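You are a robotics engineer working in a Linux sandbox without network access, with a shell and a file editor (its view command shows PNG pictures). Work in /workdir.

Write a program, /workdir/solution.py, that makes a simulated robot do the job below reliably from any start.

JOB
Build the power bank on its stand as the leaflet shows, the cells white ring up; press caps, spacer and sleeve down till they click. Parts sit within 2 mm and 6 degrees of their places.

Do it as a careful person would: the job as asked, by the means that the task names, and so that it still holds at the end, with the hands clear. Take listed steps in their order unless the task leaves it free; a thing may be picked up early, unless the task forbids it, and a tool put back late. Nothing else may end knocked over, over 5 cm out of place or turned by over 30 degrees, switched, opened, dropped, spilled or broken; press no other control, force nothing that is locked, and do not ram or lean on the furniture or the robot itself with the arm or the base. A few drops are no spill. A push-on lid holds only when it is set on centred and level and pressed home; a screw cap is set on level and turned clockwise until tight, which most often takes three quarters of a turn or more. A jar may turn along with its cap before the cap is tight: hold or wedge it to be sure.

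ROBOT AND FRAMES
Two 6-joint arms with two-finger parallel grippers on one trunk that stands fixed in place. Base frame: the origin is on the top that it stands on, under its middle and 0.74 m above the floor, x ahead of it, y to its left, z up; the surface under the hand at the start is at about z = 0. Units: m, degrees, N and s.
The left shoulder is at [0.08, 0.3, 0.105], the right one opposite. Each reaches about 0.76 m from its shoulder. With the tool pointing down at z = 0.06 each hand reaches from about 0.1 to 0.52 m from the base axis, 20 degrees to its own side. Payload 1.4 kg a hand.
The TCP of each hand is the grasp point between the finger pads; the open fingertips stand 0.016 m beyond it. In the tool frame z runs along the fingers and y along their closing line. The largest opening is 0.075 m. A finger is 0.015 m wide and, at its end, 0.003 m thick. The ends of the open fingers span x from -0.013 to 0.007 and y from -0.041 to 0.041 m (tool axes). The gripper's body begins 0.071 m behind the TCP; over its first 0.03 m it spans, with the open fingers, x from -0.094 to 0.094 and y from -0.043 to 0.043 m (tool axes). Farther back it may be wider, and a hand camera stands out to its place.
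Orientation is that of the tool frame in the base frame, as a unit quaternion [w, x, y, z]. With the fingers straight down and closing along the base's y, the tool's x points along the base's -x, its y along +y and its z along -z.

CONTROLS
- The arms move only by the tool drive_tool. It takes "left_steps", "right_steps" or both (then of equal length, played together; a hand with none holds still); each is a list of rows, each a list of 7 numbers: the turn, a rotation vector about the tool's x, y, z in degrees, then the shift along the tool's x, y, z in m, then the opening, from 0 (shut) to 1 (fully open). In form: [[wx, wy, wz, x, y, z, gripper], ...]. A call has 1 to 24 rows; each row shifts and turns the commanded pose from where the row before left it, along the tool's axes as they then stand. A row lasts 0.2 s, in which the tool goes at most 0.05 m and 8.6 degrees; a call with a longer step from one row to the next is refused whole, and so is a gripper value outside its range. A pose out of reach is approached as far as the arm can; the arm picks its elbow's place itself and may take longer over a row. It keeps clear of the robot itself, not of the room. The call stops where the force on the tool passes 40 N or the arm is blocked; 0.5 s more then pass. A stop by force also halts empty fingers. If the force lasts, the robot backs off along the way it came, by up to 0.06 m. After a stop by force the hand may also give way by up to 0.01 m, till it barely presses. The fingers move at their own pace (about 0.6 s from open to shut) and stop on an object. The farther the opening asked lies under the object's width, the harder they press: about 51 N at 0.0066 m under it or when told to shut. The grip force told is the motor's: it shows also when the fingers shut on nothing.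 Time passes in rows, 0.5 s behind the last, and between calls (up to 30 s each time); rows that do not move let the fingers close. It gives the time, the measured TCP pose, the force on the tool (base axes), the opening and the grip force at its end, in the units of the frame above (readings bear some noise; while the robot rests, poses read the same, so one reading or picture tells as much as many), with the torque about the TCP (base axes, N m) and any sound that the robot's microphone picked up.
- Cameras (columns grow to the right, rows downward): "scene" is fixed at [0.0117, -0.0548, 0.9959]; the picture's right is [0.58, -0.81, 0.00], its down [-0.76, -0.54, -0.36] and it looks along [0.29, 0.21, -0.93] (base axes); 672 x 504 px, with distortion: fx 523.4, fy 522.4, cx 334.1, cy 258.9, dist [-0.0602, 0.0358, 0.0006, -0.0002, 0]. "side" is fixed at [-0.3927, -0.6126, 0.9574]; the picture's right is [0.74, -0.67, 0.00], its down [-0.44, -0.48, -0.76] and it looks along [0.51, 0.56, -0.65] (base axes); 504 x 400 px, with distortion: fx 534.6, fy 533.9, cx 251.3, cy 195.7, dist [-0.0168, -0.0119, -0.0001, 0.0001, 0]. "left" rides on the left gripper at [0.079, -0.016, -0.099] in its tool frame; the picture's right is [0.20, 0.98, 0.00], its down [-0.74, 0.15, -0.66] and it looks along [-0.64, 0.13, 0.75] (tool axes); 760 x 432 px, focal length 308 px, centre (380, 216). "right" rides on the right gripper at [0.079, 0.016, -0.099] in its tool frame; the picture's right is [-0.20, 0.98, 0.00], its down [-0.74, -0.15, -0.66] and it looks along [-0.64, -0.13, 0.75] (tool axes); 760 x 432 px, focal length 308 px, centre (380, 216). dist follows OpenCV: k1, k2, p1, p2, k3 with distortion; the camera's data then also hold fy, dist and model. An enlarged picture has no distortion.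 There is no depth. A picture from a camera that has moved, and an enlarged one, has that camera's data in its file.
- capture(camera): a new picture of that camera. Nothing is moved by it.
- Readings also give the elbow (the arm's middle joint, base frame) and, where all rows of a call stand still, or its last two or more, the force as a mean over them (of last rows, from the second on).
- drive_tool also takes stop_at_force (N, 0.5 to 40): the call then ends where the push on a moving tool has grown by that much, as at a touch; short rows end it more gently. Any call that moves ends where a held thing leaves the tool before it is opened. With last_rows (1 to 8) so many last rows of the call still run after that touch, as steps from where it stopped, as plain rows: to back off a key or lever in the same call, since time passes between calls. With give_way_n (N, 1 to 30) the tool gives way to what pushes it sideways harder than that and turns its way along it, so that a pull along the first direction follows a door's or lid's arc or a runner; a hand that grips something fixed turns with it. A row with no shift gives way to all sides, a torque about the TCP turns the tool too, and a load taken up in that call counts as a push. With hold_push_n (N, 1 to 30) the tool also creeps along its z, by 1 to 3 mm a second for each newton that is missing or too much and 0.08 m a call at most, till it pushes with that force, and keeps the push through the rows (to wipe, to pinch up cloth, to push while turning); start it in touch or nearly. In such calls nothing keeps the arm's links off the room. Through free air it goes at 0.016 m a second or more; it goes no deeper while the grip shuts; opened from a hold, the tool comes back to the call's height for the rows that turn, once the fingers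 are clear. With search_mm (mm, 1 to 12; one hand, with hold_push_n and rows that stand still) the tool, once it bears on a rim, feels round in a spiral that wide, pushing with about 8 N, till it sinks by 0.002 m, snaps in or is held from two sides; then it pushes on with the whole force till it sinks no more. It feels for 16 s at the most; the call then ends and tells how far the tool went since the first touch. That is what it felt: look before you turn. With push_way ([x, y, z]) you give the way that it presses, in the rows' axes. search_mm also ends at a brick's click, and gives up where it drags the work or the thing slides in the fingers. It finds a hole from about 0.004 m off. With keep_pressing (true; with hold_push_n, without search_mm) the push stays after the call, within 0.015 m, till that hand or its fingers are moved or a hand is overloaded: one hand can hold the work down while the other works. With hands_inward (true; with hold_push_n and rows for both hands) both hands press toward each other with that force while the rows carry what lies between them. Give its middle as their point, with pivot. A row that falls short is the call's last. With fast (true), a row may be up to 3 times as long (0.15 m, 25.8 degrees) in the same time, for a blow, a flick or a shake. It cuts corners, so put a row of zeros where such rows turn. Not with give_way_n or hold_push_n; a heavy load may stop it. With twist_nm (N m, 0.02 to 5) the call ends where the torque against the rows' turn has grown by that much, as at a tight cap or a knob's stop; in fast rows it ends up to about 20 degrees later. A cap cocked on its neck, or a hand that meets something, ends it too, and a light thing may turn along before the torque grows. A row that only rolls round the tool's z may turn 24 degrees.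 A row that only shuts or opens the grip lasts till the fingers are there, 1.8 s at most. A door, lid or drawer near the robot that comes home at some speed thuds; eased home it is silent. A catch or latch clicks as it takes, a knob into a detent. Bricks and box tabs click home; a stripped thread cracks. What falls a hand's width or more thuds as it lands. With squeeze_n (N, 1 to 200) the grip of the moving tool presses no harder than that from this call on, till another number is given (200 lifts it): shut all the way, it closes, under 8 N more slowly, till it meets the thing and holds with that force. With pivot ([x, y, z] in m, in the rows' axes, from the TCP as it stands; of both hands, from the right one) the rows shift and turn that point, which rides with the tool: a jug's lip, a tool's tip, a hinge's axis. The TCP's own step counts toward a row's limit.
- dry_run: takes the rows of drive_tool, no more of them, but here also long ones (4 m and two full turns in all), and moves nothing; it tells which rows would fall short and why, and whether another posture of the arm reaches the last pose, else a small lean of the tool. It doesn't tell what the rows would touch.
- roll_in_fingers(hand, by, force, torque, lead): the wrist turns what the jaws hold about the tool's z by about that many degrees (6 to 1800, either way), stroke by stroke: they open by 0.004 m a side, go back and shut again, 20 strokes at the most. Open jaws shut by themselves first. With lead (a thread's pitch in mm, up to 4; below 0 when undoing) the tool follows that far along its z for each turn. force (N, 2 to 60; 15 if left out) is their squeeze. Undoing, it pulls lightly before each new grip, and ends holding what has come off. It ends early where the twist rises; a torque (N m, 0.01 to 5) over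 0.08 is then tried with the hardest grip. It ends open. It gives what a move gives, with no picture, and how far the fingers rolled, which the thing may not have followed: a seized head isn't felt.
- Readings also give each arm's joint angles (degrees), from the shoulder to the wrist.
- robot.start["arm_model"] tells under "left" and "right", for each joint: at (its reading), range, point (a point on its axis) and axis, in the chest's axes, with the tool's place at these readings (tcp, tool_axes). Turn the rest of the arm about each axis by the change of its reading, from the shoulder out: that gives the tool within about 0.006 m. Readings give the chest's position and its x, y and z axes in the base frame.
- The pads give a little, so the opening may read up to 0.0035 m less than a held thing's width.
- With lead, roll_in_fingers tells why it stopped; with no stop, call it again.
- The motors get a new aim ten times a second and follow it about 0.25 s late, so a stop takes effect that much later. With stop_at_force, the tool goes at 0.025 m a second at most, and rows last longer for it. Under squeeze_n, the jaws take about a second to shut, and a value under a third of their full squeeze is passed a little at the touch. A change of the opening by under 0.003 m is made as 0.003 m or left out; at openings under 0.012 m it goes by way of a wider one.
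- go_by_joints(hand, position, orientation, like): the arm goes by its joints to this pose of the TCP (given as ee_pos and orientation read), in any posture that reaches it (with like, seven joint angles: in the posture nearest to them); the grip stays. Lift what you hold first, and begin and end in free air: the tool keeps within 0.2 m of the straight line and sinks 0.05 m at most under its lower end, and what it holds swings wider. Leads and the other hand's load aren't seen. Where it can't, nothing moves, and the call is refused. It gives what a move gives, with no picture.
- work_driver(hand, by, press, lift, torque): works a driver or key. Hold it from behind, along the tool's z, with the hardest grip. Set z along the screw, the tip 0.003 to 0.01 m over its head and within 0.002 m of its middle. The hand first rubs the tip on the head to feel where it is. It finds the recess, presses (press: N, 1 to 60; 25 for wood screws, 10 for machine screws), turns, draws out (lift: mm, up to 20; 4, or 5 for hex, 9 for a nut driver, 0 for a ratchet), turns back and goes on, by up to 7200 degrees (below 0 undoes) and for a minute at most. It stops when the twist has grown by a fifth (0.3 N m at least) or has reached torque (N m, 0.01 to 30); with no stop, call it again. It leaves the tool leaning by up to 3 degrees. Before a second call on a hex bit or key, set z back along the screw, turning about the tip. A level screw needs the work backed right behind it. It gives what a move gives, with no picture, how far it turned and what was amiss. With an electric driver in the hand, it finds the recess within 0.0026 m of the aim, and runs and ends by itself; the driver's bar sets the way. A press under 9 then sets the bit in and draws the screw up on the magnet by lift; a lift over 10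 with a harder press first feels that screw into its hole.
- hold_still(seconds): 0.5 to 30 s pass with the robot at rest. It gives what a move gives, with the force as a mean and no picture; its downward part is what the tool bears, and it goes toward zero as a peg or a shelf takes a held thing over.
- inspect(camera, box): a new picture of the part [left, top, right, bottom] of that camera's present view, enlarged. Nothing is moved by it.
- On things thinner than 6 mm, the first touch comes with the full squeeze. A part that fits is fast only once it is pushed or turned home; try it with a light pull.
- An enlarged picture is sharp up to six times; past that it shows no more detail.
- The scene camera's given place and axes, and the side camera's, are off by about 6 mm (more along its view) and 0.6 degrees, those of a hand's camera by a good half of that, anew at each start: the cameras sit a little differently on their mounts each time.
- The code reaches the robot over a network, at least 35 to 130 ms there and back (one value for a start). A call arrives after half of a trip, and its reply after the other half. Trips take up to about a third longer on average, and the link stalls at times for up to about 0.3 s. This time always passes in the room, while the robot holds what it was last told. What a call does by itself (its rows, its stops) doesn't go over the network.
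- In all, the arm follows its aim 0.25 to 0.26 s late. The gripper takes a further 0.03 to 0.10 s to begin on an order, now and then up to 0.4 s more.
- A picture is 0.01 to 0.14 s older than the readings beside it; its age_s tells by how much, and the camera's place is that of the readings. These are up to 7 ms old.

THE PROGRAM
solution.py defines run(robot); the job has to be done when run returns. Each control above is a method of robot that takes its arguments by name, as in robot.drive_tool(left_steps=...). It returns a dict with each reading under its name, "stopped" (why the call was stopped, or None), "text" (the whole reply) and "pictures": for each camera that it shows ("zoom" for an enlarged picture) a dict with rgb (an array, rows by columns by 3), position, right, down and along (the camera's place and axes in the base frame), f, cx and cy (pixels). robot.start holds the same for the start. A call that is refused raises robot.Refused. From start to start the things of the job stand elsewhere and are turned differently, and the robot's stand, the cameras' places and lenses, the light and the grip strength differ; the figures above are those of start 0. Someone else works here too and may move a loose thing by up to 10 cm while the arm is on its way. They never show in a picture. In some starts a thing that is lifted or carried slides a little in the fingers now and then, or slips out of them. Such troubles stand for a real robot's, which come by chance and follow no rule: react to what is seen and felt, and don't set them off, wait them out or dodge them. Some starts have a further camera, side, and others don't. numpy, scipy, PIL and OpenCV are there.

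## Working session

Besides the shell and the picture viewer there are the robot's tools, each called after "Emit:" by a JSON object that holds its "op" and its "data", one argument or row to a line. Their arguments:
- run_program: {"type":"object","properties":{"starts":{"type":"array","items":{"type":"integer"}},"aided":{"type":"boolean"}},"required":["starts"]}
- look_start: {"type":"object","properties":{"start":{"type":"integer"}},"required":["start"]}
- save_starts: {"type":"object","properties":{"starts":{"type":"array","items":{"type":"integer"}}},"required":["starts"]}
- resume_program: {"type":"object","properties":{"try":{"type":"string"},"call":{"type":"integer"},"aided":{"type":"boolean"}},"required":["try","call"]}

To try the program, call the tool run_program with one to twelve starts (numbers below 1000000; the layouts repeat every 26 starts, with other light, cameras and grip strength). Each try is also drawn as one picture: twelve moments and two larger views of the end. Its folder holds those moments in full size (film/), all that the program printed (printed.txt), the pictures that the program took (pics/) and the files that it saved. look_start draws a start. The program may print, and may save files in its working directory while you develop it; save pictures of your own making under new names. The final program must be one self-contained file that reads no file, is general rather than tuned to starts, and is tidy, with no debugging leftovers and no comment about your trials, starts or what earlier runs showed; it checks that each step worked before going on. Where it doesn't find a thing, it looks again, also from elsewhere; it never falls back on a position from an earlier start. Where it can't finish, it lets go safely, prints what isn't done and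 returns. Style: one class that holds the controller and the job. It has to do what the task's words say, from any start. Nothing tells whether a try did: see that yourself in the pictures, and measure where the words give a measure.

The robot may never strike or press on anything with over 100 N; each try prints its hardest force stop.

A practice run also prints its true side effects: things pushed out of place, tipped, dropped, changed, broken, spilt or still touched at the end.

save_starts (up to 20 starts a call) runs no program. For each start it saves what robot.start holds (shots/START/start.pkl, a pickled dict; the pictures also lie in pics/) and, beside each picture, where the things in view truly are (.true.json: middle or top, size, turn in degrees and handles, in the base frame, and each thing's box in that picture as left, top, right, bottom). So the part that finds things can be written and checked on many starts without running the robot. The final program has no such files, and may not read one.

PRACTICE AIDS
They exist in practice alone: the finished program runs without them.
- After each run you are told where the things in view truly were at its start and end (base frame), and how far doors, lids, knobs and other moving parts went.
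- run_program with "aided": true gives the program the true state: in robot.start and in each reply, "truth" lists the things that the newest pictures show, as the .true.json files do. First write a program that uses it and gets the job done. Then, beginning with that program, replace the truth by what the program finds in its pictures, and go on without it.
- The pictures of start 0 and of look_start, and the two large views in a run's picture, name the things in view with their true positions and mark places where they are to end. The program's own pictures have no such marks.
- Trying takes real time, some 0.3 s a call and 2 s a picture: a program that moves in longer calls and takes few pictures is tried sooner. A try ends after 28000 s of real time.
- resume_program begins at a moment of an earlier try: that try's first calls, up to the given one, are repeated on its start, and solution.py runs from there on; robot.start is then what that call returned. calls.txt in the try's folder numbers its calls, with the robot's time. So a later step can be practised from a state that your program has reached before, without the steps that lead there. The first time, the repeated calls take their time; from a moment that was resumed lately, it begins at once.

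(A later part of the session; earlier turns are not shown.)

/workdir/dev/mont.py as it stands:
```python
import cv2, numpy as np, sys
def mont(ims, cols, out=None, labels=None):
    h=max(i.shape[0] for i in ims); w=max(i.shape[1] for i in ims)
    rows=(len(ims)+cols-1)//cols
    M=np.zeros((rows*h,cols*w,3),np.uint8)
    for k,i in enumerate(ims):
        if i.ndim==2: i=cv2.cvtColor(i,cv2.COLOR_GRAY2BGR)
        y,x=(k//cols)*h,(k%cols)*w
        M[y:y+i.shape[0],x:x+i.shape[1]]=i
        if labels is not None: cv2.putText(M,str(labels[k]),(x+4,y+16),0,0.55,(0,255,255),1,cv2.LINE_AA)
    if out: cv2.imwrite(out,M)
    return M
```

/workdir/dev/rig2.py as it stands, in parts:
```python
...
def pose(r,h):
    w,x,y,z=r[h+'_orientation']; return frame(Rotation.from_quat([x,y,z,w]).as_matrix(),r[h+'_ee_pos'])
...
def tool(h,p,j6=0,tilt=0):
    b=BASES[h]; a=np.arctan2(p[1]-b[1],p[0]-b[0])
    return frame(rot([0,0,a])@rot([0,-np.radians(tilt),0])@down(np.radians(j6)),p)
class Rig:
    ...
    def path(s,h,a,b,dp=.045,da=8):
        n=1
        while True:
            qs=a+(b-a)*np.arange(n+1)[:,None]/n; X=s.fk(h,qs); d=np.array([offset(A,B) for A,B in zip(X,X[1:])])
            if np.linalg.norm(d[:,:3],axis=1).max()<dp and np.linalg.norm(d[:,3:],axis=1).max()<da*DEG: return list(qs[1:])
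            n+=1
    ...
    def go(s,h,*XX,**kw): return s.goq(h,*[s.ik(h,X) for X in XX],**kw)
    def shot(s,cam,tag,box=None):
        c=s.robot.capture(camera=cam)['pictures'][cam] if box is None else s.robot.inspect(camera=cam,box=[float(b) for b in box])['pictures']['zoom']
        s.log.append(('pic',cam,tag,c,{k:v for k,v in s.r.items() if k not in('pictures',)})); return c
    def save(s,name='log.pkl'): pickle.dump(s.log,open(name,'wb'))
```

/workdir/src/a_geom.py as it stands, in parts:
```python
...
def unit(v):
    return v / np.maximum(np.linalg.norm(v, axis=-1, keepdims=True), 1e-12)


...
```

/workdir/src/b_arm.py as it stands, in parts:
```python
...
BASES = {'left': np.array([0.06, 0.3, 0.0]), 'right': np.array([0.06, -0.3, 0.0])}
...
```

Emit:
{"op": "run_program", "data": {
  "starts": [8,25]
}}

```text
start 8: the program ran to its end; ended at 63 s after 59 calls; force stops 0; side effects: none; picture: runs/013_start8/film.png
truly, at the start (base frame, m): steel assembly stand middle [0.333, 0.049, 0.009], turned -94.0 degrees; copper contact plate middle [0.297, 0.247, 0.015], turned -95.0 degrees; purple round cell middle [-0.005, -0.161, 0.033], turned -149.0 degrees; purple round cell middle [0.153, -0.16, 0.033], turned -177.0 degrees; purple round cell middle [0.276, -0.065, 0.033], turned 93.0 degrees; purple round cell middle [0.141, 0.006, 0.033], turned 80.0 degrees; purple round cell middle [0.446, -0.124, 0.033], turned 169.0 degrees; red cell bridge middle [0.361, 0.216, 0.013], turned 78.0 degrees; green charger board middle [0.409, 0.238, 0.018], turned -95.0 degrees; black foot cap middle [0.241, 0.252, 0.018], turned -95.0 degrees; white cell spacer middle [0.442, -0.025, 0.011], turned -117.0 degrees; blue metal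 sleeve middle [0.193, -0.277, 0.015], turned 87.0 degrees; grey top cap middle [0.294, -0.188, 0.004], turned -88.0 degrees; orange dust cap middle [0.216, 0.065, 0.005], turned 85.0 degrees; orange dust cap middle [0.182, 0.052, 0.005], turned -18.0 degrees; long parts board middle [0.325, 0.245, 0.007], turned -95.0 degrees
truly, at the end (base frame, m): steel assembly stand middle [0.333, 0.049, 0.009], turned -94.0 degrees; copper contact plate middle [0.297, 0.247, 0.015], turned -95.0 degrees; purple round cell middle [-0.005, -0.161, 0.033], turned -149.0 degrees; purple round cell middle [0.153, -0.16, 0.033], turned -177.0 degrees; purple round cell middle [0.276, -0.065, 0.033], turned 93.0 degrees; purple round cell middle [0.141, 0.006, 0.033], turned 80.0 degrees; purple round cell middle [0.446, -0.124, 0.033], turned 169.0 degrees; red cell bridge middle [0.361, 0.216, 0.013], turned 78.0 degrees; green charger board middle [0.409, 0.238, 0.018], turned -95.0 degrees; black foot cap middle [0.241, 0.252, 0.018], turned -95.0 degrees; white cell spacer middle [0.442, -0.025, 0.011], turned -117.0 degrees; blue metal sleeve middle [0.193, -0.277, 0.015], turned 87.0 degrees; grey top cap middle [0.294, -0.188, 0.004], turned -88.0 degrees; orange dust cap middle [0.216, 0.065, 0.005], turned 85.0 degrees; orange dust cap middle [0.182, 0.052, 0.005], turned -18.0 degrees; new socket board middle [0.289, -0.355, 0.015], turned -90.0 degrees
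 [263.9  97.2  31.2] [0.6, 0.0, 0.6] [-0.004 -1.141 -0.529  0.578 -0.586 -0.253]
22 [264.7  96.6  28.6] [-0.6, 0.3, 0.9] [-0.007 -0.877 -0.704  0.499 -0.471 -0.416]
20 [264.6  96.7  27.4] [-0.2, 0.0, 1.9] [ 0.034 -1.011 -0.745  0.665 -0.587 -0.214]
18 [264.9  96.6  24.7] [0.9, 0.1, 1.2] [ 0.021 -0.882 -0.726  0.527 -0.471 -0.389]
16 [265.1  96.9  23.1] [1.2, -0.4, 0.7] [ 0.067 -0.963 -0.723  0.606 -0.474 -0.181]
14 [264.6  97.6  20.8] [-0.1, 0.6, 1.8] [ 0.079 -1.123 -0.447  0.49  -0.474 -0.169]
12 [264.9  96.8  19. ] [-0.5, -0.5, 0.6] [ 0.028 -0.989 -0.67   0.578 -0.473 -0.22 ]
10 [265.2  96.3  17.6] [0.1, -0.8, 1.1] [ 0.011 -0.939 -0.886  0.744 -0.473 -0.236]
8 [264.9  95.8  15. ] [-0.2, -0.1, 0.9] [-0.088 -0.86  -0.842  0.62  -0.471 -0.335]
6 [265.1  96.4  13.4] [-1.4, -0.5, 3.5] [ 0.009 -0.975 -0.795  0.689 -0.473 -0.239]
4 [265.2  96.5  13.3] [-0.3, -1.2, 5.1] [ 0.029 -1.268 -0.907  0.98  -0.462 -0.219]
2 [265.2  96.5  13.2] [-0.4, -0.6, 7.1] [ 0.029 -1.461 -1.136  1.402 -0.462 -0.219]
0 [265.2  96.5  13. ] [-0.5, -1.2, 8.9] [ 0.029 -1.648 -1.348  1.801 -0.462 -0.219]
-2 [265.2  96.5  12.9] [-0.1, -1.0, 10.2] [ 0.029 -1.847 -1.571  2.223 -0.462 -0.219]
-4 [265.   96.5  13. ] [-0.9, -0.8, 11.7] [ 0.001 -2.094 -1.782  2.681 -0.462 -0.247]
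-6 [264.8  96.4  12.9] [-0.5, -1.4, 13.0] [-0.055 -2.325 -1.965  3.095 -0.462 -0.14 ]
-8 [264.8  96.4  12.7] [-1.2, -0.4, 13.8] [-0.109 -2.409 -2.286  3.625 -0.358 -0.193]
-10 [265.1  96.7  12.7] [-1.5, -0.7, 15.9] [-0.038 -2.739 -2.381  3.936 -0.348 -0.123]
-12 [265.1  96.7  12.5] [-1.1, -1.9, 16.7] [-0.104 -3.03  -2.461  4.203 -0.222 -0.187]
-14 [265.1  96.7  12.1] [-2.4, -1.4, 18.4] [-0.158 -3.105 -2.746  4.688 -0.118 -0.24 ]
clock: 61.8
left_ee_pos: [0.2651, 0.0967, 0.0121]
left_orientation: [0.01, 0.703, 0.711, -0.002]
left_contact_force: [-2.4, -1.4, 18.4]
left_torque: [-0.12, 0.05, 0.01]
left_width: 0.0
left_finger_force: 44.8
left_joint angles: [50.2, 15.0, 0.0, 113.9, 50.0, 89.9, -39.2]
left_elbow: [0.116, 0.2321, 0.36]
right_ee_pos: [0.3973, -0.2953, 0.1257]
right_orientation: [-0.008, -0.01, 1.0, 0.004]
right_contact_force: [-0.4, 0.5, -0.7]
right_torque: [0.02, 0.0, 0.0]
right_width: 0.0751
right_finger_force: 0.0
right_joint angles: [0.6, 25.6, 0.0, 73.2, 82.2, 89.5, -0.5]
right_elbow: [0.194, -0.299, 0.343]
left joints allow a turn about the tool's z of: [80.0, -170.0]
chest position: [-0.0003, 0.0, 0.1052]
chest axes: [[1.0, 0.0, 0.0002], [0.0, 1.0, 0.0001], [-0.0002, -0.0001, 1.0]]
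t1 1798668803.2853127

start 25: the program ran to its end; ended at 64 s after 59 calls; force stops 0; side effects: none; picture: runs/013_start25/film.png
truly, at the start (base frame, m): steel assembly stand middle [0.264, 0.1, 0.009], turned -90.0 degrees; copper contact plate middle [0.259, 0.317, 0.015], turned -96.0 degrees; purple round cell middle [0.393, 0.065, 0.033], turned 36.0 degrees; purple round cell middle [0.185, -0.212, 0.033], turned 161.0 degrees; purple round cell middle [0.331, 0.035, 0.033], turned 92.0 degrees; purple round cell middle [0.377, -0.138, 0.033], turned -107.0 degrees; purple round cell middle [0.14, 0.103, 0.033], turned 151.0 degrees; red cell bridge middle [0.386, 0.164, 0.008], turned -126.0 degrees; green charger board middle [0.37, 0.304, 0.018], turned -96.0 degrees; black foot cap middle [0.203, 0.323, 0.018], turned -96.0 degrees; white cell spacer middle [0.06, -0.145, 0.011], turned -60.0 degrees; blue metal sleeve middle [0.186, -0.119, 0.015], turned 176.0 degrees; grey top cap middle [0.058, 0.141, 0.004], turned -67.0 degrees; orange dust cap middle [0.266, -0.211, 0.005], turned 62.0 degrees; orange dust cap middle [0.21, -0.011, 0.005], turned -109.0 degrees; red parts bin middle [0.545, 0.397, 0.063], turned -94.0 degrees
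truly, at the end (base frame, m): steel assembly stand middle [0.264, 0.1, 0.009], turned -90.0 degrees; copper contact plate middle [0.259, 0.317, 0.015], turned -96.0 degrees; purple round cell middle [0.393, 0.065, 0.033], turned 36.0 degrees; purple round cell middle [0.185, -0.212, 0.033], turned 161.0 degrees; purple round cell middle [0.331, 0.035, 0.033], turned 92.0 degrees; purple round cell middle [0.377, -0.138, 0.033], turned -107.0 degrees; purple round cell middle [0.14, 0.103, 0.033], turned 151.0 degrees; red cell bridge middle [0.386, 0.164, 0.008], turned -126.0 degrees; green charger board middle [0.37, 0.304, 0.018], turned -96.0 degrees; black foot cap middle [0.203, 0.323, 0.018], turned -96.0 degrees; white cell spacer middle [0.06, -0.145, 0.011], turned -60.0 degrees; blue metal sleeve middle [0.186, -0.119, 0.015], turned 176.0 degrees; grey top cap middle [0.058, 0.141, 0.004], turned -67.0 degrees; orange dust cap middle [0.266, -0.211, 0.005], turned 62.0 degrees; orange dust cap middle [0.21, -0.011, 0.005], turned -109.0 degrees; new socket board middle [0.239, -0.305, 0.015], turned -90.0 degrees
 97.1  31.3] [-1.0, -0.4, 2.8] [ 0.157 -0.826 -0.922  0.678 -0.36  -0.252]
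22 [265.7  96.8  31.2] [0.1, -0.7, 5.8] [ 0.095 -0.968 -1.208  1.105 -0.359 -0.314]
20 [265.6  96.7  31.1] [-0.8, -1.7, 8.5] [ 0.069 -1.13  -1.468  1.528 -0.358 -0.339]
18 [265.7  96.8  31. ] [-0.4, -2.0, 9.7] [ 0.095 -1.301 -1.719  1.95  -0.359 -0.314]
16 [265.8  96.9  30.9] [-0.6, -1.8, 11.7] [ 0.12  -1.475 -1.967  2.372 -0.359 -0.289]
14 [265.8  96.9  30.8] [0.0, -1.6, 13.3] [ 0.109 -1.855 -1.982  2.539 -0.337 -0.3  ]
12 [265.6  96.9  30.8] [-0.5, -3.0, 14.3] [ 0.075 -2.169 -2.092  2.848 -0.326 -0.334]
10 [265.8  97.1  30.7] [-1.0, -2.1, 15.3] [ 0.126 -2.356 -2.326  3.269 -0.327 -0.283]
8 [265.6  97.   30.6] [0.5, -1.9, 16.6] [ 0.081 -2.653 -2.434  3.561 -0.315 -0.328]
6 [265.8  97.2  30.5] [-1.1, -2.3, 15.7] [ 0.132 -2.846 -2.662  3.982 -0.316 -0.277]
4 [265.8  97.2  30.4] [-0.8, -1.4, 18.4] [ 0.127 -3.139 -2.777  4.276 -0.305 -0.283]
2 [265.7  97.1  30.3] [-1.0, -3.1, 18.9] [ 0.025 -3.332 -2.991  4.694 -0.191 -0.221]
0 [265.6  97.   30.3] [-2.2, -2.0, 20.5] [-0.12  -3.506 -3.24   5.138  0.042 -0.363]
-2 [265.5  96.9  30.2] [-2.1, -1.5, 22.0] [-0.146 -3.704 -3.464  5.561  0.042 -0.388]
-4 [265.5  97.   30.1] [-2.2, -2.5, 23.9] [-0.146 -4.128 -3.43   5.722  0.065 -0.388]
-6 [265.3  96.8  29.9] [-1.9, -2.3, 25.6] [-0.273 -4.323 -3.62   6.118  0.18  -0.352]
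-8 [265.2  96.8  29.8] [-1.5, -2.2, 25.5] [-0.353 -4.633 -3.702  6.408  0.308 -0.429]
-10 [264.8  97.4  29.2] [-3.6, -1.9, 26.8] [-0.328 -4.749 -3.886  6.936  0.285 -0.405]
-12 [264.4  98.1  28.3] [-3.0, -1.6, 27.4] [-0.297 -4.961 -3.889  7.265  0.272 -0.374]
-14 [264.3  98.2  28.1] [-3.1, -2.0, 28.5] [-0.299 -5.201 -4.04   7.656  0.272 -0.376]
clock: 62.6
left_ee_pos: [0.2643, 0.0982, 0.0281]
left_orientation: [0.014, 0.703, 0.711, 0.001]
left_contact_force: [-3.1, -2.0, 28.5]
left_torque: [0.14, 0.08, 0.04]
left_width: 0.0
left_finger_force: 33.8
left_joint angles: [50.4, 12.9, 0.0, 112.5, 53.0, 90.3, -38.9]
left_elbow: [0.11, 0.2388, 0.362]
right_ee_pos: [0.3978, -0.2949, 0.1326]
right_orientation: [0.007, 0.003, 1.0, 0.007]
right_contact_force: [0.2, 0.1, 0.3]
right_torque: [0.0, 0.0, 0.03]
right_width: 0.075
right_finger_force: 0.0
right_joint angles: [0.4, 24.0, 0.0, 73.5, 81.6, 89.3, 0.8]
right_elbow: [0.1879, -0.299, 0.3461]
left joints allow a turn about the tool's z of: [80.0, -170.0]
chest position: [0.0, -0.0, 0.1049]
chest axes: [[1.0, 0.0, 0.0002], [0.0, 1.0, 0.0001], [-0.0002, -0.0001, 1.0]]
t1 1798668809.3827748
```

```bash
cd /workdir; head -16 runs/013_start8/printed.txt; head -14 runs/013_start25/printed.txt; cd dev; python3 - <<'E'
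import pickle,cv2
from mont import mont
ims=[]
for s in (8,25):
    L=pickle.load(open(f'../runs/013_start{s}/log.pkl','rb'))
    P=[l for l in L if l[0]=='pic']; ims+=[P[0][3]['rgb'][...,::-1],P[-1][3]['rgb'][...,::-1]]
mont(ims,2,'../v/a.png')
E
```

```text
t0 1798668770.4714358
a [ 0.011 -0.96   0.984 -0.65  -0.96  -0.17 ] [0.14  0.214 0.355 0.255 0.089 0.175]
b [-0.25  -0.725  1.046 -0.593 -0.931 -0.296] [0.192 0.228 0.23  0.251 0.096 0.204]
c [-0.236 -1.011  0.971 -0.473 -0.976 -0.24 ] [0.083 0.091 0.161 0.128 0.093 0.096]
36 [264.1  97.2  43.3] [0.0, 0.3, 0.8] [ 0.031 -1.039 -0.67   0.618 -0.586 -0.298]
34 [264.2  97.7  41.4] [0.4, 0.1, -0.1] [ 0.103 -1.125 -0.59   0.624 -0.587 -0.226]
32 [264.2  97.4  38.9] [0.1, 0.8, 1.8] [ 0.068 -1.054 -0.559  0.522 -0.587 -0.261]
30 [264.5  97.3  36.6] [0.1, -1.3, 2.3] [ 0.098 -0.988 -0.571  0.468 -0.587 -0.231]
28 [263.8  97.3  34.9] [-0.4, -0.1, 0.3] [-0.067 -1.109 -0.479  0.507 -0.471 -0.314]
26 [264.3  97.1  32.5] [0.4, -1.0, 0.7] [ 0.056 -0.991 -0.546  0.445 -0.586 -0.355]
24 [263.9  97.2  31.2] [0.6, 0.0, 0.6] [-0.004 -1.141 -0.529  0.578 -0.586 -0.253]
22 [264.7  96.6  28.6] [-0.6, 0.3, 0.9] [-0.007 -0.877 -0.704  0.499 -0.471 -0.416]
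20 [264.6  96.7  27.4] [-0.2, 0.0, 1.9] [ 0.034 -1.011 -0.745  0.665 -0.587 -0.214]
18 [264.9  96.6  24.7] [0.9, 0.1, 1.2] [ 0.021 -0.882 -0.726  0.527 -0.471 -0.389]
16 [265.1  96.9  23.1] [1.2, -0.4, 0.7] [ 0.067 -0.963 -0.723  0.606 -0.474 -0.181]
14 [264.6  97.6  20.8] [-0.1, 0.6, 1.8] [ 0.079 -1.123 -0.447  0.49  -0.474 -0.169]
t0 1798668770.6258729
a [-0.354 -1.143  1.231 -0.744 -0.75  -0.746] [0.121 0.238 0.52  0.341 0.104 0.191]
b [-0.381 -0.632  0.812 -0.534 -0.722 -0.701] [0.171 0.253 0.242 0.207 0.152 0.127]
c [-0.368 -0.894  1.033 -0.628 -0.704 -0.604] [0.154 0.149 0.24  0.255 0.102 0.237]
36 [264.1  99.7  42.2] [0.1, 0.1, 1.5] [ 0.282 -1.133 -0.252  0.533 -0.497 -0.127]
34 [264.6  98.6  40.9] [0.1, 0.2, 0.8] [ 0.212 -1.158 -0.416  0.494 -0.475 -0.198]
32 [265.3  97.9  38.9] [-0.4, -0.4, -0.1] [ 0.167 -0.952 -0.658  0.541 -0.36  -0.242]
30 [264.6  98.1  36.8] [0.5, -0.1, 1.8] [ 0.094 -1.081 -0.475  0.486 -0.359 -0.315]
28 [265.4  97.6  34. ] [-0.4, 0.4, 0.8] [ 0.146 -0.848 -0.575  0.353 -0.36  -0.263]
26 [265.5  96.9  32.4] [0.5, -0.9, 1.1] [ 0.079 -0.766 -0.776  0.472 -0.358 -0.33 ]
24 [265.9  97.1  31.3] [-1.0, -0.4, 2.8] [ 0.157 -0.826 -0.922  0.678 -0.36  -0.252]
22 [265.7  96.8  31.2] [0.1, -0.7, 5.8] [ 0.095 -0.968 -1.208  1.105 -0.359 -0.314]
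20 [265.6  96.7  31.1] [-0.8, -1.7, 8.5] [ 0.069 -1.13  -1.468  1.528 -0.358 -0.339]
18 [265.7  96.8  31. ] [-0.4, -2.0, 9.7] [ 0.095 -1.301 -1.719  1.95  -0.359 -0.314]
```

View /workdir/v/a.png

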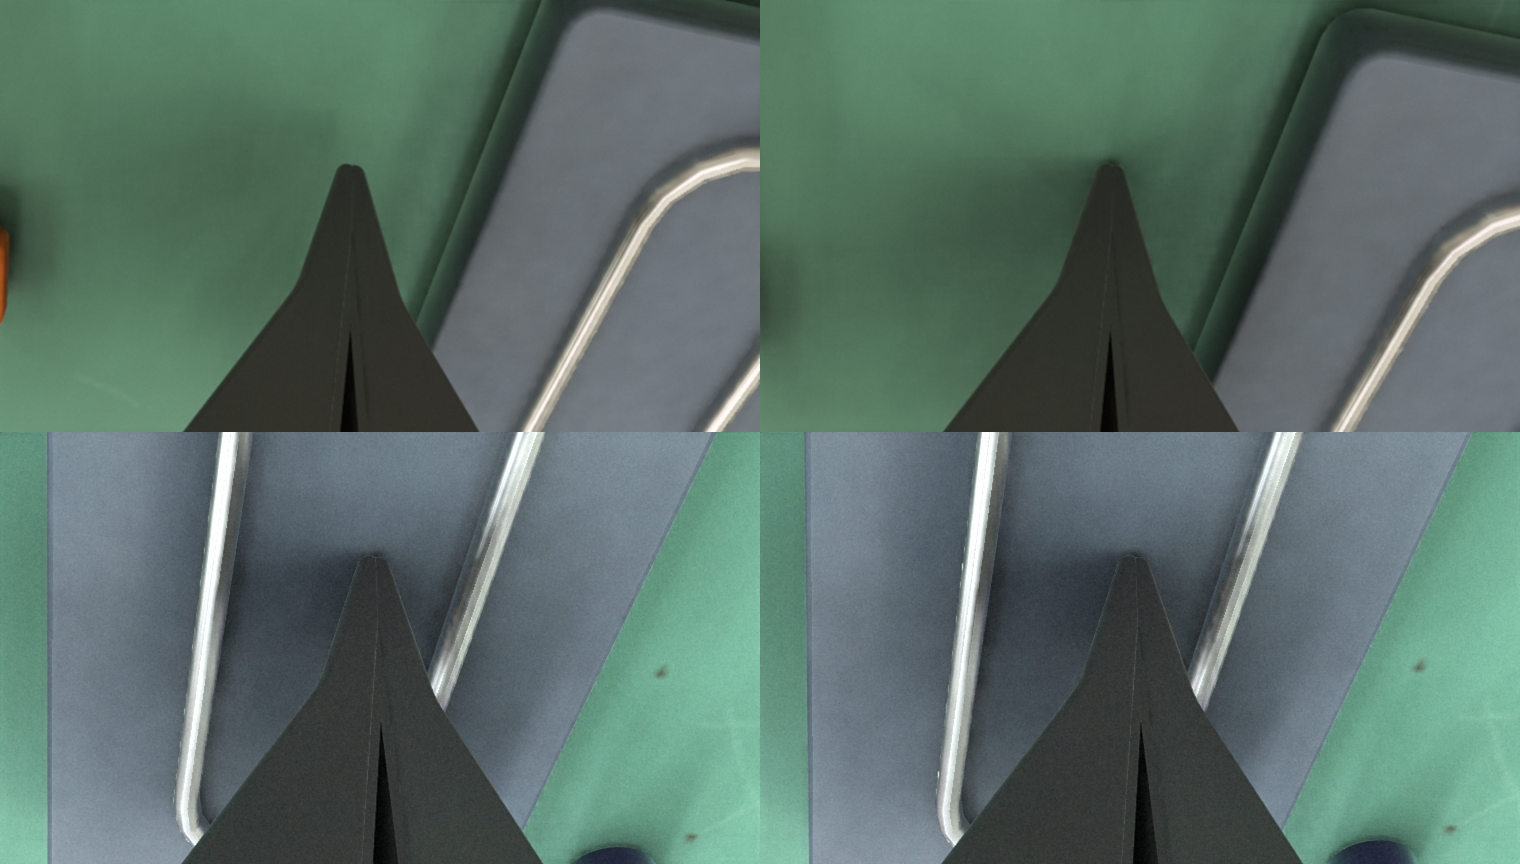

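```bash
cd /workdir
cat > solution.py <<'E'
import sys; sys.path.insert(0,'/workdir/dev')
from rig2 import *
def run(robot):
    g=Rig(robot); t0=time.time()
    try: body(robot,g)
    finally: g.save(); print('t',t0%1000,time.time()-t0)
def tiles(g,tag):
    for i in range(3):
        for j in range(3): g.shot('scene',tag,[224*i,168*j,224*(i+1),168*(j+1)])
def body(robot,g):
    tiles(g,'A')
    for h in BASES: g.shot(h,'A')
    for h in BASES:
        p=pose(g.r,h)[:3,3]; d=unit((p-BASES[h])*[1,1,0])
        g.go(h,tool(h,BASES[h]+d*.32+EZ*.17,0,10),tool(h,BASES[h]+d*.2+EZ*.165,0,3))
        g.shot(h,'B')
        c=(372 if h=='left' else 388)
        g.shot(h,'fing',[c-135,100,c+135,100+270*432/760])
        for i in range(2):
            for j in range(2): g.shot(h,'Bz',[380*i,216*j,380*(i+1),216*(j+1)]) if j==0 else 0
    tiles(g,'B')
E
```

```text
(no output)
```

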